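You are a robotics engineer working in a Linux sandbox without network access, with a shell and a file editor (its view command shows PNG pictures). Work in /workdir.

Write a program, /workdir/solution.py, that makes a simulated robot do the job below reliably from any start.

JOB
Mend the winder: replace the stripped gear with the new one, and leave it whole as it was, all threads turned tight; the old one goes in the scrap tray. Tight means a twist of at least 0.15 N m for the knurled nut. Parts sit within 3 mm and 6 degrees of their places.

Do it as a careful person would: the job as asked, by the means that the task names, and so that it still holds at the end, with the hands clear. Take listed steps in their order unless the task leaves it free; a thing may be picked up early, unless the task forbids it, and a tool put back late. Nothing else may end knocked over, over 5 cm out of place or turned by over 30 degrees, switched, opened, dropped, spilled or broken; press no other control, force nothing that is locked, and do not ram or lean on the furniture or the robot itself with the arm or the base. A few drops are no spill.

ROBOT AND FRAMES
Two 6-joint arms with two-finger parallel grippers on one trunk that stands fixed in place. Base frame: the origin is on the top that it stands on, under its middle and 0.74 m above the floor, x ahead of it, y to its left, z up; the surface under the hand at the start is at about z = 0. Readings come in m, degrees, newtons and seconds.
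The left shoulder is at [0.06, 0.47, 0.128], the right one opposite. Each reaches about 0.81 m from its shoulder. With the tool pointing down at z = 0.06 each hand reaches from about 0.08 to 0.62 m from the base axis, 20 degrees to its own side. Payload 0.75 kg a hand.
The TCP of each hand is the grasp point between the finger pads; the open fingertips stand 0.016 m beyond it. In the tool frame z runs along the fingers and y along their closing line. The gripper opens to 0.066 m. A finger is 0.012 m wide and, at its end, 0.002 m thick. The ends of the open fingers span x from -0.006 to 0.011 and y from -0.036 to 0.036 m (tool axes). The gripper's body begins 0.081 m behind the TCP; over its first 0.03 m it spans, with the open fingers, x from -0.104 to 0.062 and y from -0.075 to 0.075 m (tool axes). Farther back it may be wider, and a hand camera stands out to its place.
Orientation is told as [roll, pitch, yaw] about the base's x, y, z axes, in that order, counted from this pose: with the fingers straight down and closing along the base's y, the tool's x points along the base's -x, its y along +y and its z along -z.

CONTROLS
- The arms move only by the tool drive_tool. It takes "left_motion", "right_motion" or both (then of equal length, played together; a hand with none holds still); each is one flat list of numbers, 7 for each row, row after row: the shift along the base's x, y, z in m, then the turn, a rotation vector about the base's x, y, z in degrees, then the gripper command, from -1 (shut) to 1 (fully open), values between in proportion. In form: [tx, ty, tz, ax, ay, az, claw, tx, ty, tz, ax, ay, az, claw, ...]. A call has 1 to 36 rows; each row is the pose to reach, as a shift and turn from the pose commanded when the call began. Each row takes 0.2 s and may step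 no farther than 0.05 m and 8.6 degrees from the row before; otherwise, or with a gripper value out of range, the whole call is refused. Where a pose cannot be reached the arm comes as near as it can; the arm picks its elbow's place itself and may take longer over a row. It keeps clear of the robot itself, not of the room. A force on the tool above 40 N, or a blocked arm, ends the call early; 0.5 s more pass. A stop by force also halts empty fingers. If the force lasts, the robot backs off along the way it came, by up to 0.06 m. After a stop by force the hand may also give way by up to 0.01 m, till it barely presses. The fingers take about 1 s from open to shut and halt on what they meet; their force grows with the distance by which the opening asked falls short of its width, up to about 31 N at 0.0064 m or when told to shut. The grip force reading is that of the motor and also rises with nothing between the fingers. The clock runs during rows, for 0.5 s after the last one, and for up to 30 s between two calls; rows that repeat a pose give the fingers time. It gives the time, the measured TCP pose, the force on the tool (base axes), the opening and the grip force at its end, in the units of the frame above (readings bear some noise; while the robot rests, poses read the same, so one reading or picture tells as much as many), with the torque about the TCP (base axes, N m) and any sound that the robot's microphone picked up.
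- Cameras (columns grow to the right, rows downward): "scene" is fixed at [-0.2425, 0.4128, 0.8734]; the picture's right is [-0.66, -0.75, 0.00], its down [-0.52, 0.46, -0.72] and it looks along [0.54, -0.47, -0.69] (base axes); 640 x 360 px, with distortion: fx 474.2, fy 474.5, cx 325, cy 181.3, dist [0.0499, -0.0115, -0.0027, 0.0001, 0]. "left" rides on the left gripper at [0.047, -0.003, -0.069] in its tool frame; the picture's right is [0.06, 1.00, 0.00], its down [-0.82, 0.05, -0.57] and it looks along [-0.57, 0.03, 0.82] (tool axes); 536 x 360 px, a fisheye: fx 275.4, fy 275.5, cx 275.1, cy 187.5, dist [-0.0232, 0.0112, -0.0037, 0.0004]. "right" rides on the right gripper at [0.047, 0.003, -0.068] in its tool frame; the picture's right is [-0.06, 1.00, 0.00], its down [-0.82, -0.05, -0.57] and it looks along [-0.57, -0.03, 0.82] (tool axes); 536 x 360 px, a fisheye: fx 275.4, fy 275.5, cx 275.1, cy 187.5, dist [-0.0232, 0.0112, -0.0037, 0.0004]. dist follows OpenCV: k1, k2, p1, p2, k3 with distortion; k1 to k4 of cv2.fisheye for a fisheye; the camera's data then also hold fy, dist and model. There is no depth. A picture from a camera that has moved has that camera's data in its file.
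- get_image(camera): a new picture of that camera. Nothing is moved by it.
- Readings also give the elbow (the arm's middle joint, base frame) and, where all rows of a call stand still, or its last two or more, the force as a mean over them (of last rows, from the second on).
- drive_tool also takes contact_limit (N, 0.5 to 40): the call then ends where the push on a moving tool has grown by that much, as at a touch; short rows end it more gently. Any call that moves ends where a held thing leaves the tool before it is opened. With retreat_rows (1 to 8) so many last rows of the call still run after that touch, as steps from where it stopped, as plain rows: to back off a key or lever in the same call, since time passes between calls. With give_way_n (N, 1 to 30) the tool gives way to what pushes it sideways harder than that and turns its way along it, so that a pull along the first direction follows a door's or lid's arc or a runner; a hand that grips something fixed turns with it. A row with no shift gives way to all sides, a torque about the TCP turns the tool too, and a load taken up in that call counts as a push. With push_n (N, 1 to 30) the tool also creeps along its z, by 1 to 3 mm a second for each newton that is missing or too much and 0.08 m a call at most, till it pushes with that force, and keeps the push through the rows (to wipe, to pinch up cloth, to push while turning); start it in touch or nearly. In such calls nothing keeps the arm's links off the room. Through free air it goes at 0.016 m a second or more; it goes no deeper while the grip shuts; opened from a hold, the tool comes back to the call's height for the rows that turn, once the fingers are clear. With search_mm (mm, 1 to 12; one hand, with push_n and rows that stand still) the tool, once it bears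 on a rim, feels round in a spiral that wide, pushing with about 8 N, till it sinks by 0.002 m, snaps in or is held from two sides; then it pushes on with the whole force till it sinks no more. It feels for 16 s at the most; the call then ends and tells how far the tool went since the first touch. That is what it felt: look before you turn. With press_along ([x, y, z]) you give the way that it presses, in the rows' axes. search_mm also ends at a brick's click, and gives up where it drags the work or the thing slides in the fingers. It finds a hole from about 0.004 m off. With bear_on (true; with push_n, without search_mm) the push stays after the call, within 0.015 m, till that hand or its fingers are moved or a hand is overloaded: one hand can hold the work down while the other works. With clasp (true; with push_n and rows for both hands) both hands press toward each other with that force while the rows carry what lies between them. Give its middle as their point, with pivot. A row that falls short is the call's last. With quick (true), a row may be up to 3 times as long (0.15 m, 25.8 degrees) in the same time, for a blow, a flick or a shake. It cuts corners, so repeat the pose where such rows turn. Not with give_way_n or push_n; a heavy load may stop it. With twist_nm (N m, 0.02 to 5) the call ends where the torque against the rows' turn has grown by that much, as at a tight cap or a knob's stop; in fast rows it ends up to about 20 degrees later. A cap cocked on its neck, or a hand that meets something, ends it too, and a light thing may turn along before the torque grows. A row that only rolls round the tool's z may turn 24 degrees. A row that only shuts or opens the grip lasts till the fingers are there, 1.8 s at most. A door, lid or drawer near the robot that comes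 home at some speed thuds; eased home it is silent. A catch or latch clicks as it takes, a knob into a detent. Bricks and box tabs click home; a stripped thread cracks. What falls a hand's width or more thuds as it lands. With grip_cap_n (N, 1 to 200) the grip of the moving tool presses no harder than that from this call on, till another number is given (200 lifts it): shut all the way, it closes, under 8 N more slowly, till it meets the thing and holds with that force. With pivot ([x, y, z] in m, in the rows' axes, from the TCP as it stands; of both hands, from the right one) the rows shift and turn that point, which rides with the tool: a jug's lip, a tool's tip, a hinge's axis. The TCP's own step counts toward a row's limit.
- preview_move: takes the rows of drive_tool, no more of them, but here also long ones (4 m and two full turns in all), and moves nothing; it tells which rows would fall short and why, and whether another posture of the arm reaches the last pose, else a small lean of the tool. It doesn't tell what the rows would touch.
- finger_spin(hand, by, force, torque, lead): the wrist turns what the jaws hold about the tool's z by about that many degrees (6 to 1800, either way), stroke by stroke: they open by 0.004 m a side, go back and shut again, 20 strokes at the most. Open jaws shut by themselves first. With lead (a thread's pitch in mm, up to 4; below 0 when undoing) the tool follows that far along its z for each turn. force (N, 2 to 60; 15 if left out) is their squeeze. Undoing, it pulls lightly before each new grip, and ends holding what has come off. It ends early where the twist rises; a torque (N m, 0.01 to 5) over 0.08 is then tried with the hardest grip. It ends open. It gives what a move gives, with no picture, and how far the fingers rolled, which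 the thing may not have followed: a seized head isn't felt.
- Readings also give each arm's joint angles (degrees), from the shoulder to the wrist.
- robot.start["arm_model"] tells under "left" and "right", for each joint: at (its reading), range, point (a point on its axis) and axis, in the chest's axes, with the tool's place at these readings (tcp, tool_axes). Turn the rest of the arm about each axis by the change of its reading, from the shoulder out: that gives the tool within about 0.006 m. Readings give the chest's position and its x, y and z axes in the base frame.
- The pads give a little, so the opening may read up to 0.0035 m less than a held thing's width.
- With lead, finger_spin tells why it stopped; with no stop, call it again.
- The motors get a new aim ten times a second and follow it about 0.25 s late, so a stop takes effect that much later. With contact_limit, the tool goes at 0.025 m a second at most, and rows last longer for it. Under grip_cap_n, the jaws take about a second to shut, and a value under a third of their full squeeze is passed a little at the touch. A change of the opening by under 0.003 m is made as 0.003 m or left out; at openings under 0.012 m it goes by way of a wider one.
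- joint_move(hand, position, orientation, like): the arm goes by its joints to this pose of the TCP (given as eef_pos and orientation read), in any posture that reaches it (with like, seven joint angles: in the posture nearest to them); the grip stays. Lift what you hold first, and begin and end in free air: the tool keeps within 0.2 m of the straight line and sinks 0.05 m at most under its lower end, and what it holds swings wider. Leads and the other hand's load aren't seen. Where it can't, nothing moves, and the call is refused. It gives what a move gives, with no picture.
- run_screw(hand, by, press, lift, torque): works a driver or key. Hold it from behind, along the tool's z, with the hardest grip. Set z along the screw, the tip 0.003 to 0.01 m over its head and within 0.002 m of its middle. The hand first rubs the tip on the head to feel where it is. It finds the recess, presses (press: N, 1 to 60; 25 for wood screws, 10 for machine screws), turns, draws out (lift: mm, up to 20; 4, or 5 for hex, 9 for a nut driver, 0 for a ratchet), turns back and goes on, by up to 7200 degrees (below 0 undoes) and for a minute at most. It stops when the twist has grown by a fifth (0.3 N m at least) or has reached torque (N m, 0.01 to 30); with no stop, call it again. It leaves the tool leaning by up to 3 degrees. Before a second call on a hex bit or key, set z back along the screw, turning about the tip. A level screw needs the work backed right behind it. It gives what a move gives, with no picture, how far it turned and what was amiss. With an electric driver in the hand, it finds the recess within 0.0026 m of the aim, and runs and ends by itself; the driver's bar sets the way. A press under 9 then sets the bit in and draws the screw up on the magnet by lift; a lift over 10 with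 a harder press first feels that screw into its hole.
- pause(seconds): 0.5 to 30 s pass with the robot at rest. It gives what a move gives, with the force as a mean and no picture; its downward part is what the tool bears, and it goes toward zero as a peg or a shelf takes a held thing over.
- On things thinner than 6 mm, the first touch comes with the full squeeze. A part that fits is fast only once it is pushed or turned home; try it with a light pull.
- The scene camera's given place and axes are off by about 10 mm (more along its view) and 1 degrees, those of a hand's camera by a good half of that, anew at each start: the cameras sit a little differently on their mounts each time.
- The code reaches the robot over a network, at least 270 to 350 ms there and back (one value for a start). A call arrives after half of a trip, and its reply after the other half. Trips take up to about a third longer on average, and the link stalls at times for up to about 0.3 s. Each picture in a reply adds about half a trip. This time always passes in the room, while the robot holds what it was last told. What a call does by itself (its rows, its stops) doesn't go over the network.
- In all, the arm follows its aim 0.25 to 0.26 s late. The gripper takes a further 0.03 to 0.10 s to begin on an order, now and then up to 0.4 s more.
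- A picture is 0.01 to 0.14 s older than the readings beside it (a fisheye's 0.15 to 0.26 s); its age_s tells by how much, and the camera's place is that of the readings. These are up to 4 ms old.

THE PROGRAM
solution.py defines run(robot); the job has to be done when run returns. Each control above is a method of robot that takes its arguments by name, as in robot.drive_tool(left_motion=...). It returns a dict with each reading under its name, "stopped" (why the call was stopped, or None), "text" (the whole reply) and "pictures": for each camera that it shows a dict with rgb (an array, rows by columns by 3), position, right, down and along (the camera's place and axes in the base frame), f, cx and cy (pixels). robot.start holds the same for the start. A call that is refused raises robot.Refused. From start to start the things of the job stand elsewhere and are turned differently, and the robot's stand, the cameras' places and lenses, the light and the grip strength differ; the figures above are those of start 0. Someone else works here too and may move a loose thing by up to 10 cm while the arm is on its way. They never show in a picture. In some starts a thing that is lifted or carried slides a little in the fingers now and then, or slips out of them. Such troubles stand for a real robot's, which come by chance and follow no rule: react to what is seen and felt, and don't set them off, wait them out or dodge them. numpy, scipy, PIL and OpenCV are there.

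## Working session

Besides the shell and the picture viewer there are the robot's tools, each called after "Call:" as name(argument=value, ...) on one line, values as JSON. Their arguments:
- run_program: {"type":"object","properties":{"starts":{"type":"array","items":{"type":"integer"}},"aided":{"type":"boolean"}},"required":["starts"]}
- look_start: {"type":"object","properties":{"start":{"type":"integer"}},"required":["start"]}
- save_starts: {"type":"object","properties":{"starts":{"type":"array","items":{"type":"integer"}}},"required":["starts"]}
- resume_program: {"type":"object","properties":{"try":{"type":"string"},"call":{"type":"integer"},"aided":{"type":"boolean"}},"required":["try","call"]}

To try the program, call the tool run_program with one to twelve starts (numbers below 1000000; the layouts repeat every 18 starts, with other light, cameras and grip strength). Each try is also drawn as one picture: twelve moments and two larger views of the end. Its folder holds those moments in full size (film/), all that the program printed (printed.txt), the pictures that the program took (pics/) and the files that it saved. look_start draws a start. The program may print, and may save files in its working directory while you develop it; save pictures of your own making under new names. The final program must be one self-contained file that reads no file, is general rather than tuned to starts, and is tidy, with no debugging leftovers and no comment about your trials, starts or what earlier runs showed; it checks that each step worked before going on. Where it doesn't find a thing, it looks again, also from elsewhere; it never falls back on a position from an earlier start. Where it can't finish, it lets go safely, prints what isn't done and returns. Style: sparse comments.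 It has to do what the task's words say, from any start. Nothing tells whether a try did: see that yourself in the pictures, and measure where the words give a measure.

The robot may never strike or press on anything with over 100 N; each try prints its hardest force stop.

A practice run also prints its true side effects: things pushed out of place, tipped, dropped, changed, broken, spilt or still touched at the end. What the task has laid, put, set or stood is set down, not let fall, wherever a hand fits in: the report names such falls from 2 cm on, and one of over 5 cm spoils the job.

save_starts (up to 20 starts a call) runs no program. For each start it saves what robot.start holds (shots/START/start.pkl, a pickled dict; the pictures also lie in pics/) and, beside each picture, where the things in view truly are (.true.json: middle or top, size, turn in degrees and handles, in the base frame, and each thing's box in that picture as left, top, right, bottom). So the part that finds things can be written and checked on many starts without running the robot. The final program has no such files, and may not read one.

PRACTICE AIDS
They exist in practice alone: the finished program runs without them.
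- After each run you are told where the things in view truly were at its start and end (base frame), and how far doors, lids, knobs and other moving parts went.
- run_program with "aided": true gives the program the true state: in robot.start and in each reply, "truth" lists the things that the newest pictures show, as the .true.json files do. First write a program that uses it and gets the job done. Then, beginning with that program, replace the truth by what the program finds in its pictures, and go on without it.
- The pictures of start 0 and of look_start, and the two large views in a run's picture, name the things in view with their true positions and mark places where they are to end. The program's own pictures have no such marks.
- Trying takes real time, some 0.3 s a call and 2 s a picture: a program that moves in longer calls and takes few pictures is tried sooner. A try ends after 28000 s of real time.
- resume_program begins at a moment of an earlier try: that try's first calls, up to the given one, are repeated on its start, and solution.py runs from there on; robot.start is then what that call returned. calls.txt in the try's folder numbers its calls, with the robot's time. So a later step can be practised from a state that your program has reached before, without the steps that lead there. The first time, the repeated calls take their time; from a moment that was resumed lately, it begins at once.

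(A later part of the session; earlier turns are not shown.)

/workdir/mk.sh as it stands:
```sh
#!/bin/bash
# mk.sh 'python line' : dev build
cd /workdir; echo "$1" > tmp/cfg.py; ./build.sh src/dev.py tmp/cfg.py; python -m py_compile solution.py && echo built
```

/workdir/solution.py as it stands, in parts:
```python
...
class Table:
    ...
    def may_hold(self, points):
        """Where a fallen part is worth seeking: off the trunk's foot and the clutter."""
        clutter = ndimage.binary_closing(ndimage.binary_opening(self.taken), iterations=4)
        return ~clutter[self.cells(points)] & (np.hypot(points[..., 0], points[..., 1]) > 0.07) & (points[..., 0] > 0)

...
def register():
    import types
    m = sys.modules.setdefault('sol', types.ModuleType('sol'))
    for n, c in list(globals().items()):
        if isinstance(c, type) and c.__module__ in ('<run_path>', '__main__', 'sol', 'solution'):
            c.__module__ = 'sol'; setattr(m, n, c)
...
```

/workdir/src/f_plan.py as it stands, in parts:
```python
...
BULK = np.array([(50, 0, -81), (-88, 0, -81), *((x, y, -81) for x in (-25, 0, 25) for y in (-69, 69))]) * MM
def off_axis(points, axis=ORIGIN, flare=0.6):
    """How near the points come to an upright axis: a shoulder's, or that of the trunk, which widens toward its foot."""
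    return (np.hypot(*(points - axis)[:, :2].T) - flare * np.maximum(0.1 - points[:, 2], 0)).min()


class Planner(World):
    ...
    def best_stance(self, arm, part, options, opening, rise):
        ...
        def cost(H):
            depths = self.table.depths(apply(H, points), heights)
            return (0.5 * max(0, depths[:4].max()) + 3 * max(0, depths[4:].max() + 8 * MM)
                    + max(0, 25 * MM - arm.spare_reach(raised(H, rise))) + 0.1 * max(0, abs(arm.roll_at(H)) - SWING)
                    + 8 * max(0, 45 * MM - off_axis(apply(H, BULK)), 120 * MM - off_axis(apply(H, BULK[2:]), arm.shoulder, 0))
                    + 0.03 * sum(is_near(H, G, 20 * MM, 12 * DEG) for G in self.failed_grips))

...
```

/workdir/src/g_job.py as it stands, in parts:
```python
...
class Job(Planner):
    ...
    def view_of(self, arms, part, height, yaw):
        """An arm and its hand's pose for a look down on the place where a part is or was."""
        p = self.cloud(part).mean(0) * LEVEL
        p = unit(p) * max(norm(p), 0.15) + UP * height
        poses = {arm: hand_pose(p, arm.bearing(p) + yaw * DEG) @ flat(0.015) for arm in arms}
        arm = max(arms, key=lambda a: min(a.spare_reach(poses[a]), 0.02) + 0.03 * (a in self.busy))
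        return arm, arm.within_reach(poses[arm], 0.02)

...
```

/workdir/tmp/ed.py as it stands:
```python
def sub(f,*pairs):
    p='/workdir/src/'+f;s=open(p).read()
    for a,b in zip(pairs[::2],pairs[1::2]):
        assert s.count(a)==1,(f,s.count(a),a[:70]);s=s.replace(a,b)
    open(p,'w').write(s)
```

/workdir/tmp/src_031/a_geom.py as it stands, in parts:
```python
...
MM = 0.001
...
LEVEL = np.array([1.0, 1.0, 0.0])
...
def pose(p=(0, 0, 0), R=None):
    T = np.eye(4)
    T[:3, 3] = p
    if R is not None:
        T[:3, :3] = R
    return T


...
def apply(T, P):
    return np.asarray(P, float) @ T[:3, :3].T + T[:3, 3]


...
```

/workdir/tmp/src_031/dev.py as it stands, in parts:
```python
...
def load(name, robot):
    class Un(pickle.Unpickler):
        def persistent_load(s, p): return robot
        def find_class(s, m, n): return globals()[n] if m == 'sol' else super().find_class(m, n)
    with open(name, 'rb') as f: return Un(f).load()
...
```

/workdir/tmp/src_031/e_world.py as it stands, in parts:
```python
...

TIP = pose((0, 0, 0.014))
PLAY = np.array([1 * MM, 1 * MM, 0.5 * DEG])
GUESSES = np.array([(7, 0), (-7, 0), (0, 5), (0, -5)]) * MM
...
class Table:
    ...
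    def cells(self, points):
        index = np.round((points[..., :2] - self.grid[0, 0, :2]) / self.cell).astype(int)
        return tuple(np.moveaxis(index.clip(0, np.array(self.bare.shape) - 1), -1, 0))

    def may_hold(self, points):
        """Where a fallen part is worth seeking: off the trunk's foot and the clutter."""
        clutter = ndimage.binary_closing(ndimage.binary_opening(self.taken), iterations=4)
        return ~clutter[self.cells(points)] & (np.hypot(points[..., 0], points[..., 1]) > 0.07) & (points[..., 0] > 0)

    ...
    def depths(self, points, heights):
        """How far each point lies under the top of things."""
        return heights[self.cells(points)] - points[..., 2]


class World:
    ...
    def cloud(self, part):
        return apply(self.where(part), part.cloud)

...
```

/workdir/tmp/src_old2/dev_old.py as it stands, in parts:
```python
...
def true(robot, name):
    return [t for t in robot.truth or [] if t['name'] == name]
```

```bash
cd /workdir; export PYTHONPATH=$PYTHONPATH:tmp
for n in $(ls tmp/state); do echo "== $n"; diff <(grep -h "choose_spot.*tilt\|choose_grip" tmp/mock_before/$n/dev.txt | grep -v "\[0\.0000" | sed -E 's/^ *[0-9]+ +[0-9]+ +//' | grep choose_grip | sed -E 's/.*choose_grip ([a-z ]+) (None|\[).*-> \[([a-z])[a-z]+,.*,(True|False)\] lean ([0-9]+).*/\1 \3\5\4/') <(grep -h "choose_grip" tmp/mock/$n/dev.txt | sed -E 's/.*choose_grip ([a-z ]+) (None|\[).*-> \[([a-z])[a-z]+,.*,(True|False)\] lean ([0-9]+).*/\1 \3\5\4/') | grep '^[<>]' | tr '\n' ';'; echo; done; grep -A3 "  park" tmp/mock/7/dev.txt | cut -c1-170 | head -30;  grep -A3 "  park" tmp/mock_before/7/dev.txt | cut -c1-170 | head -30
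```

```text
== 0

== 1

== 12

== 13

== 15

== 16

== 17

== 3

== 4

== 5

== 7

== 9

   9    15  park right cone
   9    15    choose_spot right cover [ 9.9  0.  24. ]/90 -> [0.4952,[ 440. -415.    0.]/-90] tilt 0
   9    15    choose_spot right cone [-0.  0. 69.]/180 [] -> [0.1622,[ 455. -220.    0.]/-120] tilt 0
  10    19    travel right [ 455. -220.   84.]/60 -> None hand [ 455. -220.   84.]/60 lean 0.0 j7 -26 Fz -1.2 gap 33.6
--
  24    38  park right crank
  24    38    choose_spot right cover [ 9.9  0.  24. ]/90 -> [0.4952,[ 440. -415.    0.]/-90] tilt 0
  24    38    choose_spot right crank [-0.  0. 19.]/-180 [] -> [0.2227,[230.   20.    3.8]/15] tilt 19
  25    44    travel right [224.   18.4  36.8]/-165 -> None hand [224.   18.4  36.8]/-165 lean 19.0 j7 -106 Fz -1.2 gap 16.6
--
  68   148  park right cone nut
  68   148    choose_spot right cover [ 9.9  0.  24. ]/90 -> [0.5336,[ 440. -415.    0.]/-90] tilt 0
  68   148    choose_spot right cone nut [ 0.2 -0.1 18.8]/-28 [] -> [0.1404,[ 170. -160.    0.]/-150] tilt 0
  69   152    travel right [ 169.8 -160.    33.8]/-178 -> None hand [ 169.9 -160.1   33.8]/-178 lean 0.1 j7 -110 Fz -1.2 gap 24.4
--
 103   245  park left crank nut
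 103   245    choose_spot right cover [ 9.9  0.  24. ]/90 -> [0.5336,[ 440. -415.    0.]/-90] tilt 0
 103   245    choose_spot left crank nut [-0.4 -0.3 18.4]/-142 [] -> [0.1197,[410. 125.   0.]/-150] tilt 0
 104   249    travel left [410.2 125.4  33.4]/68 -> None hand [410.  125.4  33.3]/68 lean 0.1 j7 -113 Fz -0.2 gap 24.4
--
 120   276  park right cover
 120   276    choose_spot right cover [ 9.9 -0.  24. ]/-90 [] -> [0.5574,[ 440. -415.    0.]/90] tilt 0
 121   284    travel right [ 440.  -405.1   39. ]/0 -> None hand [ 440.1 -405.1   39. ]/0 lean 0.0 j7 11 Fz -1.2 gap 33.6
 122   284    picture right -> None hand [ 440.1 -405.1   39. ]/0 lean 0.0 j7 11 Fz -1.2 gap 33.6
   9    15  park right cone
   9    15    choose_spot right cover [ 9.9  0.  24. ]/90 -> [0.4952,[ 440. -415.    0.]/-90] tilt 0
   9    15    choose_spot right cone [-0.  0. 69.]/180 [] -> [0.1622,[ 455. -220.    0.]/-120] tilt 0
  10    19    travel right [ 455. -220.   84.]/60 -> None hand [ 455. -220.   84.]/60 lean 0.0 j7 -26 Fz -1.2 gap 33.6
--
  24    38  park right crank
  24    38    choose_spot right cover [ 9.9  0.  24. ]/90 -> [0.4952,[ 440. -415.    0.]/-90] tilt 0
  24    38    choose_spot right crank [-0.  0. 19.]/-180 [] -> [0.2227,[230.   20.    3.8]/15] tilt 19
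  25    44    travel right [224.   18.4  36.8]/-165 -> None hand [224.   18.4  36.8]/-165 lean 19.0 j7 -106 Fz -1.2 gap 16.6
--
  68   148  park right cone nut
  68   148    choose_spot right cover [ 9.9  0.  24. ]/90 -> [0.5336,[ 440. -415.    0.]/-90] tilt 0
  68   148    choose_spot right cone nut [ 0.2 -0.1 18.8]/-28 [] -> [0.1404,[ 170. -160.    0.]/-150] tilt 0
  69   152    travel right [ 169.8 -160.    33.8]/-178 -> None hand [ 169.9 -160.1   33.8]/-178 lean 0.1 j7 -110 Fz -1.2 gap 24.4
--
 103   245  park left crank nut
 103   245    choose_spot right cover [ 9.9  0.  24. ]/90 -> [0.5336,[ 440. -415.    0.]/-90] tilt 0
 103   245    choose_spot left crank nut [-0.4 -0.3 18.4]/-142 [] -> [0.1197,[410. 125.   0.]/-150] tilt 0
 104   249    travel left [410.2 125.4  33.4]/68 -> None hand [410.  125.4  33.3]/68 lean 0.1 j7 -113 Fz -0.2 gap 24.4
--
 120   276  park right cover
 120   276    choose_spot right cover [ 9.9 -0.  24. ]/-90 [] -> [0.5574,[ 440. -415.    0.]/90] tilt 0
 121   284    travel right [ 440.  -405.1   39. ]/0 -> None hand [ 440.1 -405.1   39. ]/0 lean 0.0 j7 11 Fz -1.2 gap 33.6
 122   284    picture right -> None hand [ 440.1 -405.1   39. ]/0 lean 0.0 j7 11 Fz -1.2 gap 33.6
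```

```bash
cd /workdir; export PYTHONPATH=$PYTHONPATH:tmp
for n in $(ls tmp/state); do diff <(grep -h "choose_spot" tmp/mock_before/$n/dev.txt | sed -E 's/^ *[0-9]+ +[0-9]+ +//; s/\[[^]]*\]\/-?[0-9]+ (\[\] )?->/->/' ) <(grep -h "choose_spot" tmp/mock/$n/dev.txt | sed -E 's/^ *[0-9]+ +[0-9]+ +//; s/\[[^]]*\]\/-?[0-9]+ (\[\] )?->/->/' ) | grep '^[<>]' | sed "s/^/$n /" | cut -c1-130; done | head -50
```

```text
16 < choose_spot left cover -> [0.3594,[170. 245.   0.]/-90] tilt 0
16 > choose_spot left cover -> [0.4209,[185. 230.   0.]/-90] tilt 0
4 < choose_spot right cone nut -> [0.3236,[ 125. -115.    0.]/-180] tilt 0
4 > choose_spot right cone nut -> [0.3273,[ 125. -115.    0.]/-180] tilt 0
5 < choose_spot left cover -> [0.5963,[185. 275.   0.]/-105] tilt 0
5 > choose_spot left cover -> [0.6535,[185. 275.   0.]/75] tilt 0
```

```bash
cd /workdir; export PYTHONPATH=$PYTHONPATH:tmp
./mk.sh '
def SCENE(job, steps):
    for p in (job.cone, job.old):
        p.place(None, None, FIXED); p.seated = False
    def prep():
        job.use(job.right); job.right.rise(0.025, pace=0.01); job.right.rise(0.05, pace=0.01)
        job.survey(job.right, [], 4); job.note_stands()
        job.cone.place(None, flat(0.153, -0.033, 0.05), TUMBLED); job.lose(job.cone)
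        return True
    return [("prep", prep)] + steps[-2:]
'
```

```text
built
```

Call:
resume_program(try="031_start2011", call=324)

```text
start 2011: the program ran to its end; ended at 781 s after 0 calls; force stops 0; side effects: none; picture: runs/034_start2011/film.png
truly, at the start (base frame, m): yarn winder middle [0.141, -0.078, 0.058], turned -96.0 degrees; crank gear middle [0.147, -0.023, 0.048], turned -96.0 degrees; new gear middle [0.296, 0.159, 0.017], turned -68.0 degrees; gear cover middle [0.142, -0.063, 0.055], turned -96.0 degrees; knurled nut middle [0.184, 0.024, 0.056], turned -96.0 degrees; knurled nut middle [0.1, -0.151, 0.056], turned -96.0 degrees; winder crank middle [0.149, -0.001, 0.089], turned -96.0 degrees; winding cone middle [0.137, -0.118, 0.103], turned -96.0 degrees; scrap tray inside top [0.272, -0.341, 0.004], turned -91.0 degrees; scrap tray middle [0.272, -0.341, 0.018], turned -91.0 degrees; yellow plug middle [0.222, -0.553, 0.006], turned -130.0 degrees; yellow plug middle [0.222, -0.581, 0.006], turned 109.0 degrees; yellow plug lead middle [0.354, -0.567, 0.002]; white plug middle [0.222, -0.601, 0.006], turned 129.0 degrees; winder leaflet middle [0.554, 0.156, 0.133], turned -80.0 degrees; white plug lead middle [0.354, -0.615, 0.002]
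truly, at the end (base frame, m): yarn winder middle [0.141, -0.081, 0.058], turned -96.0 degrees; crank gear middle [0.147, -0.026, 0.048], turned -97.0 degrees; spindle gear middle [0.137, -0.122, 0.044], turned -96.0 degrees; gear cover middle [0.143, -0.066, 0.055], turned -96.0 degrees; knurled nut middle [0.185, 0.02, 0.056], turned 100.0 degrees; knurled nut middle [0.1, -0.154, 0.056], turned -147.0 degrees; winder crank middle [0.15, -0.004, 0.089], turned -96.0 degrees; winding cone middle [0.357, -0.164, 0.024], turned -72.0 degrees; stripped gear middle [0.272, -0.339, 0.017], turned -149.0 degrees; scrap tray inside top [0.273, -0.341, 0.004], turned -90.0 degrees; scrap tray middle [0.273, -0.341, 0.018], turned -90.0 degrees; teal t-shirt middle [0.619, -0.313, 0.03], its own corners (two of the hem, then the upper outer ends) [[0.627, -0.351, 0.004], [0.572, -0.338, 0.001], [0.615, -0.25, 0.001], [0.685, -0.375, 0.001]], the middle of its top edge [0.661, -0.315, 0.003], 20% lying open; blue spares tray middle [0.296, 0.159, 0.007], turned -68.0 degrees; winder leaflet middle [0.554, 0.156, 0.133], turned -80.0 degrees; yellow plug lead middle [0.354, -0.567, 0.002]; yellow plug middle [0.494, -0.553, 0.006], turned -130.0 degrees
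ile "solution.py", line 1034, in __init__
    self.arms = self.left, self.right = Arm(robot, "left"), Arm(robot, "right")
                                        ~~~^^^^^^^^^^^^^^^
  File "solution.py", line 749, in __init__
    self.mount = inv(read_pose(start, side)) @ View(start["pictures"][side]).told
                                                    ~~~~~~~~~~~~~~~~~^^^^^^
KeyError: 'left'
```

```bash
cd /workdir; export PYTHONPATH=$PYTHONPATH:tmp
./mk.sh '
def SCENE(job, steps):
    for p in (job.cone, job.old):
        p.place(None, None, FIXED); p.seated = False
    def prep():
        job.use(job.right); job.right.rise(0.025, pace=0.01); job.right.rise(0.05, pace=0.01)
        job.survey(job.right, [], 4); job.note_stands()
        job.cone.place(None, flat(0.153, -0.033, 0.05), TUMBLED); job.lose(job.cone)
        return True
    return [("prep", prep)] + steps[-2:]
_run = run
def run(robot):
    robot.start["pictures"] = {s: robot.get_image(camera=s)["pictures"][s] for s in ("left", "right")}
    _run(robot)
'
```

```text
built
```

Call:
resume_program(try="031_start2011", call=324)

```text
start 2011: the program ran to its end; ended at 1139 s after 142 calls; force stops 6, the hardest at 65 N; side effects: none; picture: runs/035_start2011/film.png
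truly, at the start (base frame, m): yarn winder middle [0.141, -0.078, 0.058], turned -96.0 degrees; crank gear middle [0.147, -0.023, 0.048], turned -96.0 degrees; new gear middle [0.296, 0.159, 0.017], turned -68.0 degrees; gear cover middle [0.142, -0.063, 0.055], turned -96.0 degrees; knurled nut middle [0.184, 0.024, 0.056], turned -96.0 degrees; knurled nut middle [0.1, -0.151, 0.056], turned -96.0 degrees; winder crank middle [0.149, -0.001, 0.089], turned -96.0 degrees; winding cone middle [0.137, -0.118, 0.103], turned -96.0 degrees; scrap tray inside top [0.272, -0.341, 0.004], turned -91.0 degrees; scrap tray middle [0.272, -0.341, 0.018], turned -91.0 degrees; yellow plug middle [0.222, -0.553, 0.006], turned -130.0 degrees; yellow plug middle [0.222, -0.581, 0.006], turned 109.0 degrees; yellow plug lead middle [0.354, -0.567, 0.002]; white plug middle [0.222, -0.601, 0.006], turned 129.0 degrees; winder leaflet middle [0.554, 0.156, 0.133], turned -80.0 degrees; white plug lead middle [0.354, -0.615, 0.002]
truly, at the end (base frame, m): yarn winder middle [0.141, -0.081, 0.058], turned -96.0 degrees; crank gear middle [0.147, -0.026, 0.048], turned -97.0 degrees; spindle gear middle [0.137, -0.122, 0.044], turned -96.0 degrees; gear cover middle [0.143, -0.066, 0.055], turned -96.0 degrees; knurled nut middle [0.185, 0.02, 0.056], turned 100.0 degrees; knurled nut middle [0.1, -0.154, 0.056], turned -147.0 degrees; winder crank middle [0.15, -0.004, 0.089], turned -96.0 degrees; winding cone middle [0.357, -0.164, 0.024], turned -72.0 degrees; stripped gear middle [0.272, -0.339, 0.017], turned -149.0 degrees; scrap tray inside top [0.273, -0.341, 0.004], turned -90.0 degrees; scrap tray middle [0.273, -0.341, 0.018], turned -90.0 degrees; yellow plug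 middle [0.222, -0.553, 0.006], turned -130.0 degrees; yellow plug lead middle [0.354, -0.567, 0.002]; yellow plug middle [0.222, -0.581, 0.006], turned 109.0 degrees; white plug middle [0.222, -0.601, 0.006], turned 129.0 degrees; white plug lead middle [0.354, -0.615, 0.002]
Setback: the cone is out of reach.
Setback: the cone is out of reach.
Setback: the cone is out of reach.
Setback: the cone is out of reach.
Setback: the cone is out of reach.
Setback: the cone is out of reach.
Setback: the cone is out of reach.
Setback: the cone is out of reach.
Setback: the cone is out of reach.
Setback: the cone is out of reach.
Setback: the cone is out of reach.
Setback: the cone is out of reach.
Stopped: the step kept going wrong. Not done: fit the cone; clear the hands.
```

```bash
cd /workdir; grep -v "evidence\|trial" runs/035_start2011/dev.txt | cut -c1-230 | head -110
```

```text
   0   781  ===== 0 prep
   0   781  withdraw left
   1   784    travel left [300.  446.4 280. ]/0 0.066 -> None hand [300.4 446.9 279.5]/0 lean 0.2 j7 -5 Fz -0.5 gap 66.0
   3   788  survey right [] 4
   4   791    travel right [ 180. -120.  300.]/0 0.066 -> None hand [ 181.6 -120.2  298.1]/-0 lean 0.5 j7 71 Fz 1.0 gap 65.8
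   5   791    picture right ->  hand [ 181.6 -120.2  298.1]/-0 lean 0.5 j7 71 Fz 1.0 gap 65.8
   5   791    search right winder 0.3
   5   791      look right -> [crank,crank nut,winder,cover,cone nut] winder 0.93
   5   791     -> True 
   6   797    travel right [ 360. -280.  300.]/0 0.066 -> None hand [ 361.6 -279.6  299.2]/-0 lean 0.4 j7 32 Fz -0.5 gap 65.8
   7   797    picture right ->  hand [ 361.6 -279.6  299.2]/-0 lean 0.4 j7 32 Fz -0.5 gap 65.8
   7   797    look right -> [] 
   8   800    travel right [ 200. -360.  300.]/0 0.066 -> None hand [ 199.6 -358.4  300.8]/0 lean 0.2 j7 38 Fz -0.7 gap 65.8
   9   800    picture right ->  hand [ 199.6 -358.4  300.8]/0 lean 0.2 j7 38 Fz -0.7 gap 65.8
   9   800    look right -> [crank,crank nut,winder,cover] winder 0.90
  10   806    travel right [ 260. -200.  300.]/130 0.066 -> None hand [ 259.9 -199.9  298.6]/130 lean 0.2 j7 -78 Fz 1.3 gap 65.8
  11   806    picture right ->  hand [ 259.9 -199.9  298.6]/130 lean 0.2 j7 -78 Fz 1.3 gap 65.8
  11   806    look right -> [crank,crank nut,winder,cover,cone nut] winder 0.90
  11   806  ===== 1 fit the cone
  11   806  find cone
  12   811    travel right [150.9 -47.7 220. ]/78 0.066 -> None hand [149.9 -48.7 217.7]/78 lean 0.1 j7 -2 Fz 0.6 gap 65.8
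  13   811    picture right ->  hand [149.9 -48.7 217.7]/78 lean 0.1 j7 -2 Fz 0.6 gap 65.8
  13   811    look right -> [crank,crank nut,winder,cover] winder 0.93
  13   811    search right cone 0.2
  13   811     -> False 
  14   817    travel right [168.9 -31.  220. ]/-172 0.066 -> None hand [168.2 -30.9 218.8]/-172 lean 0.2 j7 -113 Fz -1.1 gap 65.8
  15   817    picture right ->  hand [168.2 -30.9 218.8]/-172 lean 0.2 j7 -113 Fz -1.1 gap 65.8
  15   817    look right -> [crank,crank nut,winder,cover] winder 0.94
  15   817    search right cone 0.2
  15   817     -> False 
  17   827    travel right [141.4 -25.  220. ]/-32 0.066 -> None hand [141.3 -25.7 220.4]/-32 lean 0.3 j7 110 Fz -0.2 gap 65.8
  18   827    picture right ->  hand [141.3 -25.7 220.4]/-32 lean 0.3 j7 110 Fz -0.2 gap 65.8
  18   827    look right -> [crank,crank nut,winder,cover,cone nut] winder 0.93
  18   827    search right cone 0.2
  18   827      look right cone -> [crank,crank nut,winder,cover,cone,cone nut] winder 0.93 cone 0.60
  18   827     -> True 
  19   834    travel right [ 348.6 -176.8  141.1]/97 0.066 -> None hand [ 347.7 -176.7  139.6]/97 lean 0.1 j7 -53 Fz 0.3 gap 65.8
  20   834    picture right ->  hand [ 347.7 -176.7  139.6]/97 lean 0.1 j7 -53 Fz 0.3 gap 65.8
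  20   834    look right -> [crank nut,winder,cover] winder 0.88
  20   834    search right cone 0.03
  20   834     -> False 
  21   840    travel right [ 333.  -156.1  141.1]/-23 0.066 -> None hand [ 333.  -156.5  140.6]/-23 lean 0.2 j7 71 Fz -0.5 gap 65.8
  22   840    picture right ->  hand [ 333.  -156.5  140.6]/-23 lean 0.2 j7 71 Fz -0.5 gap 65.8
  22   840    look right -> [] 
  22   840    search right winder 0.12
  22   840     -> False 
  22   840    search right cone 0.03
  22   840     -> False 
  23   845    travel right [ 180. -120.  300.]/0 0.066 -> None hand [ 181.4 -121.9  299.9]/-0 lean 0.2 j7 69 Fz -1.9 gap 65.8
  24   845    picture right ->  hand [ 181.4 -121.9  299.9]/-0 lean 0.2 j7 69 Fz -1.9 gap 65.8
  24   845    look right -> [crank,crank nut,winder,cover] winder 0.96
  24   845    search right cone 0.45
  24   845      look right cone -> [crank,crank nut,winder,cover] winder 0.97 cone 0.42 / winder 0.96 (3)
  24   845     -> True 
  25   854    travel right [ 595.  -367.   142.7]/62 0.066 -> None hand [ 594.  -364.   145.3]/63 lean 0.2 j7 -53 Fz -0.9 gap 65.8
  26   854    picture right ->  hand [ 594.  -364.   145.3]/63 lean 0.2 j7 -53 Fz -0.9 gap 65.8
  26   854    look right -> [] 
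  26   854    search right winder 0.12
  26   854     -> False 
  26   854    search right cone 0.03
  26   854      look right cone -> [] cone 0.25 /  (3)
  26   854     -> True 
  26   854  take cone [ 132.  -117.9   56. ]/-94
  26   854      RAISED in choose_grip the cone is out of reach
  26   854    RAISED in take the cone is out of reach
  26   854  free_hands 
  28   859    jaws 0.0658 -> None hand [ 593.8 -364.   145.4]/63 lean 0.2 j7 -53 Fz 0.2 gap 65.8
  29   861  find cone
  30   864    travel right [ 550.2 -338.1  220. ]/15 0.066 -> None hand [ 550.7 -339.   217.4]/15 lean 0.2 j7 -1 Fz 1.8 gap 65.8
  31   864    picture right ->  hand [ 550.7 -339.   217.4]/15 lean 0.2 j7 -1 Fz 1.8 gap 65.8
  31   864    look right -> [] 
  31   864    search right winder 0.12
  31   864     -> False 
  31   864    search right cone 0.2
  31   864      look right cone -> [] cone 0.29 /  (3)
  31   864     -> True 
  32   870    travel right [ 583.9 -354.9  163. ]/63 0.066 -> None hand [ 583.  -355.7  162.2]/63 lean 0.0 j7 -52 Fz -0.3 gap 65.8
  33   870    picture right ->  hand [ 583.  -355.7  162.2]/63 lean 0.0 j7 -52 Fz -0.3 gap 65.8
  33   870    look right -> [] 
  33   870    search right winder 0.12
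  33   870     -> False 
  33   870    search right cone 0.03
  33   870     -> False 
  34   874      !! drive_tool {} ['stopped in row 5 (right hand): the force on the tool passed its limit at 61 N (the readings are from after the stop); the commanded pose is now the measured one'] stopped in row 5 (right hand): t
  34   874      RAISED in travel stopped in row 5 (right hand): the force on the tool passed its limit at 61 N (the readings are from after the stop); the commanded pose is now the measured one
  35   874    picture right ->  hand [ 566.3 -332.9  167.6]/39 lean 1.9 j7 -26 Fz 1.8 gap 65.8
  35   874    look right -> [] 
  35   874    search right winder 0.12
  35   874     -> False 
  35   874    search right cone 0.03
  35   874      look right cone -> [] cone 0.30 /  (3)
  35   874     -> True 
  35   874  take cone [ 132.  -117.9   56. ]/-94
  35   874      RAISED in choose_grip the cone is out of reach
  35   874    RAISED in take the cone is out of reach
  35   874  free_hands 
  37   880    jaws 0.0658 -> None hand [ 569.6 -343.6  167.7]/44 lean 1.7 j7 -32 Fz -1.2 gap 65.8
  38   882  find cone
  39   884    travel right [ 552.4 -346.4  220. ]/14 0.066 -> None hand [ 557.4 -357.2  216.2]/19 lean 0.6 j7 -8 Fz 1.5 gap 65.8
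  40   884    picture right ->  hand [ 557.4 -357.2  216.2]/19 lean 0.6 j7 -8 Fz 1.5 gap 65.8
  40   884    look right -> [] 
  40   884    search right winder 0.12
  40   884     -> False 
  40   884    search right cone 0.2
  40   884      look right cone -> [] cone 0.29 /  (3)
  40   884     -> True 
  41   890    travel right [ 582.7 -349.6  163. ]/64 0.066 -> None hand [ 582.6 -350.6  162.5]/64 lean 0.5 j7 -53 Fz -0.7 gap 65.8
  42   890    picture right ->  hand [ 582.6 -350.6  162.5]/64 lean 0.5 j7 -53 Fz -0.7 gap 65.8
  42   890    look right -> [] 
  42   890    search right winder 0.12
```

View /workdir/runs/035_start2011/film.png

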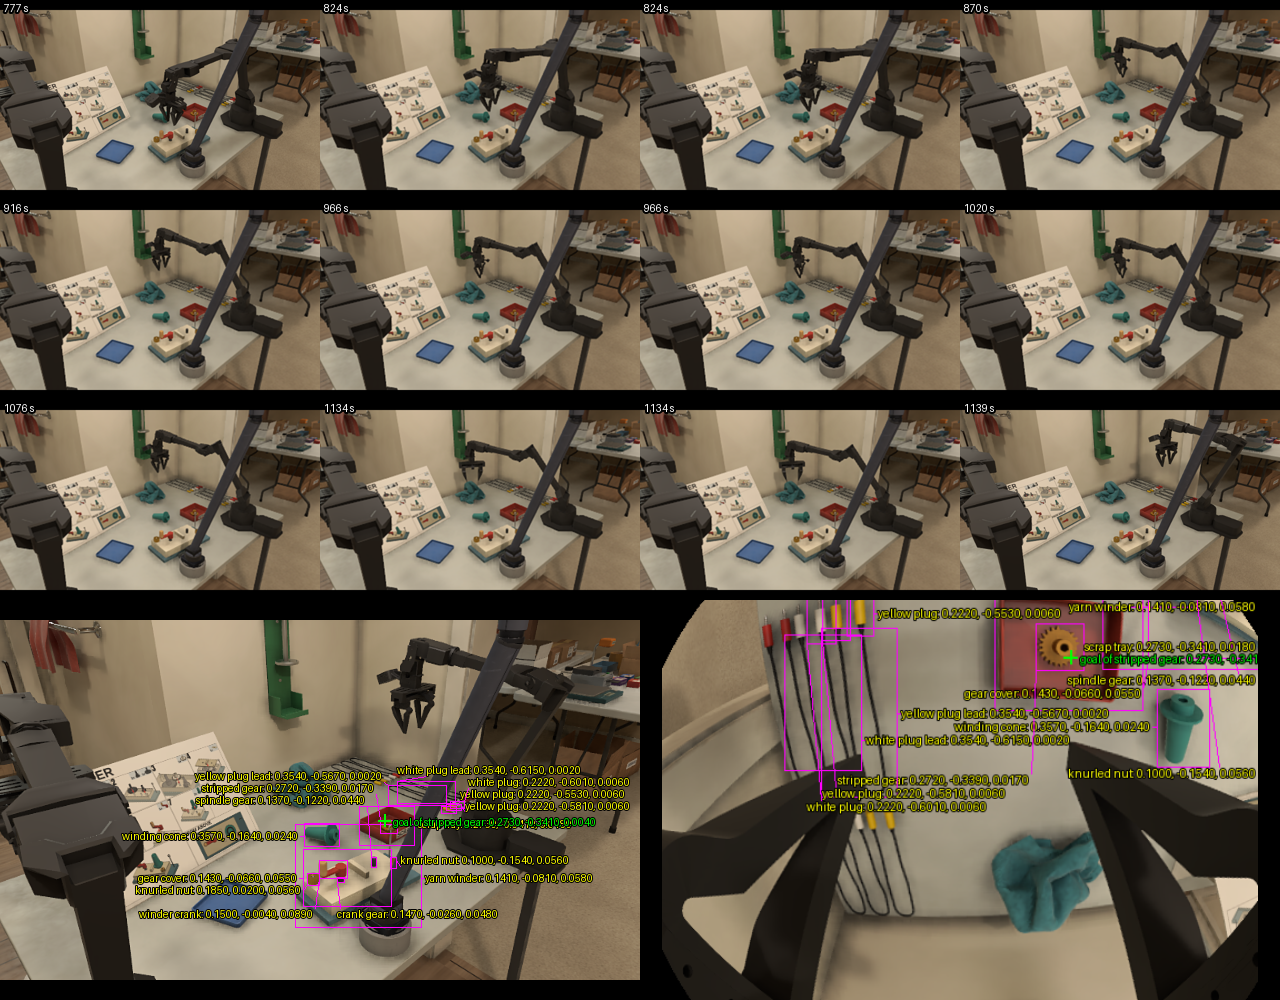

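```bash
cd /workdir; grep -n "class Search" src/b_vision.py; sed -n '/^class Search/,/^def /p' src/b_vision.py; grep -n "evidence\|trial" runs/035_start2011/dev.txt | awk '$2==18||$2==24||$2==26||$2==31||$2==35' | cut -c1-120 | head -60
```

```text
227:class Search:
class Search:
    """A patch of the table as a picture shows it, in which a thing is sought by its colours and shape."""

    def __init__(self, view, cam, others, thing, centre, span, likely=None):
        self.cam, self.others, self.thing = cam, others, thing
        cloud = np.vstack([apply(T, solid.cloud()) for T, solids in thing for solid in solids])
        self.middle = (cloud.min(0) + cloud.max(0)) / 2
        self.radius = np.linalg.norm(cloud - self.middle, axis=1).max()
        self.cell = max(self.radius / 24, 1.2 * norm(cam[:3, 3] - centre) / view.f[0])
        self.half, self.play = int(1.7 * self.radius / self.cell) + 3, int(0.4 * self.radius / self.cell) + 1
        self.border = self.half + self.play
        span += self.border * self.cell
        self.grid = lattice((-span, -span), (span, span), self.cell) + centre
        self.rays = unit(apply(inv(cam), self.grid))
        tones, self.seen = view.tones_at(cam, self.grid)
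        if likely:
            self.seen &= likely(self.grid)
        behind = np.full(self.seen.shape, TABLE)
        self.depth, behind[self.seen], _ = cast(cam, self.rays[self.seen], others)
        rival = np.minimum(view.misfit(behind, tones), 12)
        self.odds = {c: (((rival - view.misfit(c, tones)) / 6).clip(-1, 1) * self.seen).astype(np.float32)
                     for c in {solid.colour for _, solids in thing for solid in solids}}
        for cog in (solid for solid in thing[0][1] if isinstance(solid, Cog)):
            odds = self.odds[cog.colour]
            odds[toothed_discs(tones[..., 2], self.cell, cog) & self.seen & (odds > -0.7)] = 1
        self.alike = np.maximum(np.max(list(self.odds.values()), 0), 0)

    def window(self, image, at, half):
        return image[at[0] - half:at[0] + half + 1, at[1] - half:at[1] + half + 1] if half else image

    def draw(self, T, rays):
        return cast(self.cam, rays, [(T @ M, solids) for M, solids in self.thing])

    def scores(self, at, rest, yaw, half):
        """Draw the thing lying one way at a cell; gives its pose, its area, and how it fits when shifted about."""
        eye, ray = self.cam[:3, 3], self.rays[tuple(at)]
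        way, T = self.cam[:3, :3] @ ray, flat(yaw=yaw) @ rest
        ground = max(0, eye[2] + way[2] * cast(self.cam, ray[None], self.others)[0][0])
        ground *= ground < 0.052 and self.radius < 0.07
        middle = apply(T, self.middle)
        T = shifted(T, eye + way * (middle[2] + ground - eye[2]) / way[2] - middle)
        rays = self.window(self.rays, at, self.half)
        colour = self.draw(T, rays.reshape(-1, 3))[1].reshape(rays.shape[:2])
        inside = colour != TABLE
        halo = ndimage.binary_dilation(inside, iterations=max(2, self.half // 8)) & ~inside
        pairs = [(odds if half else odds.clip(-0.1, 1), colour == c) for c, odds in self.odds.items()]
        pairs.append((-self.alike, halo if half else 0.5 * halo))
        return T, inside, sum(cv2.matchTemplate(self.window(odds, at, half), mask.astype(np.float32), cv2.TM_CCORR)
                              for odds, mask in pairs)

    def match(self, at, rest, yaw):
        """The score, cell, yaw, pose and share of fitting area at the best place near a cell."""
        at = at.clip(self.border, len(self.grid) - self.border - 1)
        T, inside, score = self.scores(at, rest, yaw, self.border)
        step = np.array(np.unravel_index(score.argmax(), score.shape)) - self.play
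        area = max((inside & self.window(self.seen, at + step, self.half)).sum(), 0.6 * inside.sum(), 1)
        return score.max(), at + step, yaw, shifted(T, np.r_[step * self.cell, 0]), score.max() / area

    def best(self, rest, yaws):
        """The pose that fits best for the thing lying one way at about one of the yaws, and how well it fits."""
        found, middle = [], np.array(self.seen.shape) // 2
        maps = np.array([self.scores(middle, rest, yaw, 0)[2] for yaw in yaws])
        top = maps.max(0)
        peaks = np.argwhere((top == ndimage.maximum_filter(top, self.half)) & (top > 0.3 * max(top.max(), 1)))
        for i, j in sorted(peaks, key=lambda at: -top[tuple(at)])[:4]:
            near = np.unique((maps[:, i, j].argmax() + np.array([0, -1, 1, 6, 12, 18])) % len(yaws))
            trial = max((self.match(np.array([i, j]) + self.half, rest, yaw) for yaw in yaws[near]), key=lambda t: t[0])
            for turns in ((0, -10, -5, 5, 10), (0, -2.5, 2.5)) if len(yaws) > 1 else [(0,)]:
                trial = max((self.match(trial[1], rest, trial[2] + d * DEG) for d in turns), key=lambda t: t[0])
            found.append(trial)
        return max(found, key=lambda t: t[0] * np.clip(t[4], 0, 1))[3:] if found else (None, 0)

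    def evidence(self, T):
        """How much of the patch the thing explains at a pose, and how far the cells that it covers agree."""
        depth, colour, _ = self.draw(T, self.rays[self.seen])
        odds = np.concatenate([odds[self.seen][(colour == c) & (depth < self.depth + 2 * MM)] for c, odds in self.odds.items()])
        return odds.sum(), odds.sum() / (np.abs(odds).sum() + 5)


# ---------------------------------------------------------------- fingers

def finger_corners(gap, side):
37:  18   827      evidence [ 136.5 -118.4   56. ]/-95 -> [,] -797 -0.99
38:  18   827      evidence [ 346.2 -173.5    7.7]/125 -> [,] 87 0.82
39:  18   827      trial right cone -> 0.5973 
40:  18   827      evidence [ 357.5 -182.9  -12.6]/124 -> [,] 27 0.85
61:  24   845      evidence [ 132.1 -117.8   56. ]/-94 -> [,] -738 -0.99
62:  24   845      evidence [ 665.5 -315.6   -0. ]/0 -> [,] 764 0.70
63:  24   845      evidence [ 720.5 -315.7    7.7]/-155 -> [,] 1331 0.92
64:  24   845      evidence [ 738.4 -313.8   23. ]/-148 -> [,] 1637 0.96
65:  24   845      evidence [ 693.8 -379.3   32.8]/40 -> [,] 1423 0.94
66:  24   845      evidence [ 652.1 -306.4   71.5]/-23 -> [,] 1415 0.99
67:  24   845      evidence [ 663.6 -322.5   94. ]/0 -> [,] 1199 0.85
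68:  24   845      trial right cone -> 0.426 
69:  24   845      evidence [ 738.4 -313.8   23. ]/-148 -> [,] 1637 0.96
70:  24   845      trial right cone -> 0.3858 
71:  24   845      evidence [ 652.1 -306.4   71.5]/-23 -> [,] 1415 0.99
72:  24   845      trial right cone -> 0.4133 
73:  24   845      evidence [ 693.8 -379.3   32.8]/40 -> [,] 1423 0.94
74:  24   845      trial right cone -> 0.4417 
75:  24   845      evidence [ 720.5 -315.7    7.7]/-155 -> [,] 1331 0.92
76:  24   845      trial right cone -> 0.2655 
77:  24   845      evidence [ 663.6 -322.5   94. ]/0 -> [,] 1199 0.85
78:  24   845      trial right cone -> 0.289 
79:  24   845      evidence [ 665.5 -315.6   -0. ]/0 -> [,] 764 0.70
88:  26   854      evidence [ 132.  -117.9   56. ]/-94 -> [,] 0 0.00
89:  26   854      evidence [ 659.4 -337.    -0. ]/0 -> [,] 475 0.99
90:  26   854      evidence [ 708.6 -317.4    7.7]/142 -> [,] 915 0.90
91:  26   854      evidence [ 708.5 -333.2   23. ]/112 -> [,] 928 0.91
92:  26   854      evidence [ 700.2 -330.4   32.8]/85 -> [,] 806 0.90
93:  26   854      evidence [ 666.9 -272.2   71.5]/-50 -> [,] 801 0.79
94:  26   854      evidence [ 655.3 -323.8   94. ]/0 -> [,] 674 0.98
95:  26   854      trial right cone -> 0.2373 
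96:  26   854      evidence [ 708.5 -333.2   23. ]/112 -> [,] 928 0.91
97:  26   854      trial right cone -> 0.2209 
98:  26   854      evidence [ 708.6 -317.4    7.7]/142 -> [,] 915 0.90
99:  26   854      trial right cone -> 0.2031 
100:  26   854      evidence [ 700.2 -330.4   32.8]/85 -> [,] 806 0.90
101:  26   854      trial right cone -> 0.1885 
102:  26   854      evidence [ 666.9 -272.2   71.5]/-50 -> [,] 801 0.79
103:  26   854      trial right cone -> 0.2204 
104:  26   854      evidence [ 655.3 -323.8   94. ]/0 -> [,] 674 0.98
105:  26   854      trial right cone -> 0.1258 
106:  26   854      evidence [ 659.4 -337.    -0. ]/0 -> [,] 475 0.99
121:  31   864      evidence [ 132.  -117.9   56. ]/-94 -> [,] 0 0.00
122:  31   864      evidence [ 666.2 -336.1   -0. ]/0 -> [,] 354 0.78
123:  31   864      evidence [ 705.7 -338.9    7.7]/132 -> [,] 790 0.94
124:  31   864      evidence [ 707.8 -355.5   23. ]/110 -> [,] 777 0.80
125:  31   864      evidence [ 704.1 -356.    32.8]/88 -> [,] 786 0.87
126:  31   864      evidence [ 673.6 -287.7   71.5]/-58 -> [,] 634 0.68
127:  31   864      evidence [ 660.  -326.5   94. ]/0 -> [,] 655 0.89
128:  31   864      trial right cone -> 0.3108 
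129:  31   864      evidence [ 705.7 -338.9    7.7]/132 -> [,] 790 0.94
130:  31   864      trial right cone -> 0.2965 
131:  31   864      evidence [ 704.1 -356.    32.8]/88 -> [,] 786 0.87
132:  31   864      trial right cone -> 0.2038 
133:  31   864      evidence [ 707.8 -355.5   23. ]/110 -> [,] 777 0.80
134:  31   864      trial right cone -> 0.146 
135:  31   864      evidence [ 660.  -326.5   94. ]/0 -> [,] 655 0.89
136:  31   864      trial right cone -> 0.2313 
137:  31   864      evidence [ 673.6 -287.7   71.5]/-58 -> [,] 634 0.68
138:  31   864      trial right cone -> 0.1345 
```

```bash
cd /workdir; python - <<'E'
import glob,json,numpy as np
rows={}
for f in sorted(glob.glob('shots/*/pics/*scene*.true.json'))+sorted(glob.glob('shots/*/*scene*.true.json')):
    n=int(f.split('/')[1]); j=json.load(open(f)); j=j if isinstance(j,list) else j.get('things',j)
    for t in j:
        if any(k in t['name'] for k in('shirt','leaflet','towel','cloth')) : rows.setdefault(n%18,set()).add((t['name'],)+tuple(np.round(t['centre'][:2],2)))
for k in sorted(rows): print(k,[(a,float(b),float(c)) for a,b,c in sorted(rows[k])][:4])
names=set()
for f in glob.glob('shots/*/pics/*.true.json'):
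    j=json.load(open(f)); j=j if isinstance(j,list) else j.get('things',j)
    names|={t['name'] for t in j}
print(sorted(names))
E
```

```text
1 [('teal t-shirt', 0.62, -0.26), ('winder leaflet', 0.59, 0.27)]
2 [('teal t-shirt', 0.62, -0.31)]
3 [('teal t-shirt', 0.62, -0.31), ('winder leaflet', 0.6, 0.28)]
6 [('teal t-shirt', 0.62, -0.31)]
7 [('teal t-shirt', 0.62, -0.31), ('winder leaflet', 0.56, 0.28)]
8 [('teal t-shirt', 0.57, -0.31), ('winder leaflet', 0.54, 0.2)]
9 [('teal t-shirt', 0.62, -0.21), ('winder leaflet', 0.57, 0.29)]
11 [('teal t-shirt', 0.62, -0.26)]
12 [('teal t-shirt', 0.62, -0.31), ('winder leaflet', 0.58, 0.18)]
14 [('teal t-shirt', 0.62, -0.31), ('winder leaflet', 0.57, 0.17)]
15 [('teal t-shirt', 0.62, -0.31), ('winder leaflet', 0.56, 0.27)]
16 [('winder leaflet', 0.61, 0.29)]
17 [('teal t-shirt', 0.62, -0.21), ('winder leaflet', 0.61, 0.22)]
['blue spares tray', 'crank gear', 'gear cover', 'knurled nut', 'new gear', 'red plug lead', 'scrap tray', 'scrap tray inside', 'teal t-shirt', 'white plug', 'white plug lead', 'winder crank', 'winder leaflet', 'winding cone', 'yarn winder', 'yellow plug', 'yellow plug lead']
```

```bash
cd /workdir; export PYTHONPATH=$PYTHONPATH:tmp; python - <<'E'
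import sys,numpy as np,cv2,pickle,glob
import solution as S
S.register()
ims=[]
for f in ['runs/035_start2011/step01.pkl']+sorted(glob.glob('runs/028_start*/step01.pkl'))[:7]:
    job=S.load(f,None); t=job.table
    im=np.zeros(t.bare.shape+(3,),np.uint8); im[t.bare]=(200,200,200); im[t.taken]=(0,0,255)
    mh=t.may_hold(t.grid); im[~mh&~t.taken]=(0,140,255)
    im=im[::-1,::-1]
    im=cv2.resize(im,None,fx=1.4,fy=1.4,interpolation=cv2.INTER_NEAREST)
    for x in (0.55,): r=int((0.7-x)/0.005*1.4); im[r]=(0,255,0)
    cv2.putText(im,f.split('/')[1],(3,215),0,0.5,(255,255,0)); ims.append(im)
while len(ims)%4: ims.append(0*ims[0])
cv2.imwrite('tmp/s.png',np.vstack([np.hstack(ims[k:k+4]) for k in range(0,len(ims),4)]))
E
```

```text
(no output)
```

View /workdir/tmp/s.png

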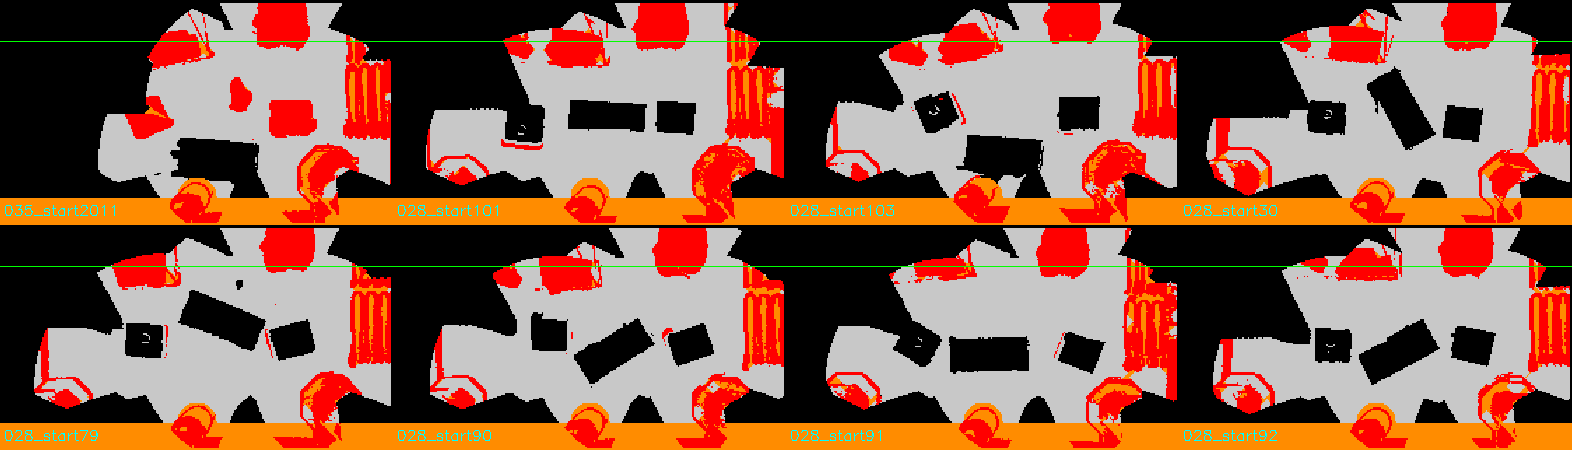

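```bash
cd /workdir; export PYTHONPATH=$PYTHONPATH:tmp
python - <<'E'
from ed import sub
sub('e_world.py',
'''        """Where a fallen part is worth seeking: off the trunk's foot and the clutter."""
        clutter = ndimage.binary_closing(ndimage.binary_opening(self.taken), iterations=4)
        return ~clutter[self.cells(points)] & (np.hypot(points[..., 0], points[..., 1]) > 0.07) & (points[..., 0] > 0)''',
'''        """Where a fallen part is worth seeking: within the hands' range, off the trunk's foot and the clutter."""
        clutter = ndimage.binary_closing(ndimage.binary_opening(self.taken), iterations=4)
        x, y = points[..., 0], points[..., 1]
        return ~clutter[self.cells(points)] & (np.hypot(x, y) > 0.07) & (x > 0) & (x < FARTHEST) & (np.abs(y) < 0.66)''',
'''TIP = pose((0, 0, 0.014))
''','''FARTHEST = 0.57
TIP = pose((0, 0, 0.014))
''')
sub('f_plan.py',
'''            depths = self.table.depths(apply(H, points), heights)
''','''            depths, bulk = self.table.depths(apply(H, points), heights), apply(H, BULK)
''',
'''8 * max(0, 45 * MM - off_axis(apply(H, BULK)), 120 * MM - off_axis(apply(H, BULK[2:]), arm.shoulder, 0))''',
'''8 * max(0, 45 * MM - off_axis(bulk), 120 * MM - off_axis(bulk[2:], arm.shoulder, 0), bulk[:, 0].max() - FARTHEST)''')
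sub('g_job.py',
'''        p = self.cloud(part).mean(0) * LEVEL
''','''        p = np.minimum(self.cloud(part).mean(0) * LEVEL, [FARTHEST - 0.09, 1, 0])
''')
E
grep -n "FARTHEST" src/*.py | cut -c1-190; rm -rf tmp/mock_before; cp -r tmp/mock tmp/mock_before; sh tmp/mockall.sh 2>&1 | cut -c1-200 | tail -25
for n in $(ls tmp/state); do diff <(grep -h "choose_spot\|choose_grip" tmp/mock_before/$n/dev.txt | sed -E 's/^ *[0-9]+ +[0-9]+ +//' ) <(grep -h "choose_spot\|choose_grip" tmp/mock/$n/dev.txt | sed -E 's/^ *[0-9]+ +[0-9]+ +//' ) | grep '^[<>]' | sed "s/^/$n /" | cut -c1-160; done | head -20
```

```text
src/e_world.py:5:FARTHEST = 0.57
src/e_world.py:40:        return ~clutter[self.cells(points)] & (np.hypot(x, y) > 0.07) & (x > 0) & (x < FARTHEST) & (np.abs(y) < 0.66)
src/f_plan.py:65:                    + 8 * max(0, 45 * MM - off_axis(bulk), 120 * MM - off_axis(bulk[2:], arm.shoulder, 0), bulk[:, 0].max() - FARTHEST)
src/g_job.py:93:        p = np.minimum(self.cloud(part).mean(0) * LEVEL, [FARTHEST - 0.09, 1, 0])
built
The winder is mended. 1 sim time 640 
The winder is mended. 0 sim time 676 
The winder is mended. 12 sim time 621 
The winder is mended. 13 sim time 612 
The winder is mended. 15 sim time 620 
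The winder is mended. 16 sim time 636 
The winder is mended. 17 sim time 676 
The winder is mended. 3 sim time 621 
The winder is mended. 4 sim time 628 
The winder is mended. 5 sim time 643 
The winder is mended. 9 sim time 639 
The winder is mended. 7 sim time 691 
0: r-,r-,r-,l-,r-,r,l16,r,l,r,r,r, 317   676  END cpu 8
1: r-,r-,r-,l-,r-,r,l,r,l,r,r,r, 312   640  END cpu 8
12: r-,r-,r-,r-,r-,r,r23,r,r,r,r,r, 303   621  END cpu 7
13: r-,r-,r-,r-,r-,r,r3,r,r,r,r,r, 302   612  END cpu 8
15: r-,r-,r-,r-,r-,r,l8,r,r,r,r,r, 305   620  END cpu 8
16: r-,r-,r-,r-,r-,r,l,r,r,r,r,r, 308   636  END cpu 8
17: r-,l-,r-,l-,r-,r,l8,r,l,r,l,r, 318   676  END cpu 7
3: r-,r-,r-,r-,r-,r,l23,r,r,r,r,r, 306   621  END cpu 7
4: r-,r-,r-,r-,r-,r,l16,r,r,r,r,r, 306   628  END cpu 7
5: r-,r-,r-,r-,r-,r,l8,r,r,r,r,r, 309   643  END cpu 7
7: r-,r-,r-,r-,l-,r-,r,l8,r,l,r,r-,r,r, 336   691  END cpu 8
9: r-,r-,r-,l-,l-,r,l,l,l,r,r,r, 308   639  END cpu 7
```

```bash
cd /workdir; export PYTHONPATH=$PYTHONPATH:tmp
./mk.sh '
def SCENE(job, steps):
    for p in (job.cone, job.old):
        p.place(None, None, FIXED); p.seated = False
    def prep():
        job.use(job.right); job.right.rise(0.025, pace=0.01); job.right.rise(0.05, pace=0.01)
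        job.survey(job.right, [job.scrap], 4); job.note_stands()
        m = np.linalg.norm(job.table.grid - (0.365, -0.17, 0), axis=2) < 0.085
        job.table.bare |= m & job.table.taken; job.table.taken &= ~m
        job.cone.place(None, flat(0.153, -0.033, 0.05), TUMBLED); job.lose(job.cone)
        return True
    return [("prep", prep)] + steps[-2:]
_run = run
def run(robot):
    robot.start["pictures"] = {s: robot.get_image(camera=s)["pictures"][s] for s in ("left", "right")}
    _run(robot)
'
```

```text
built
```

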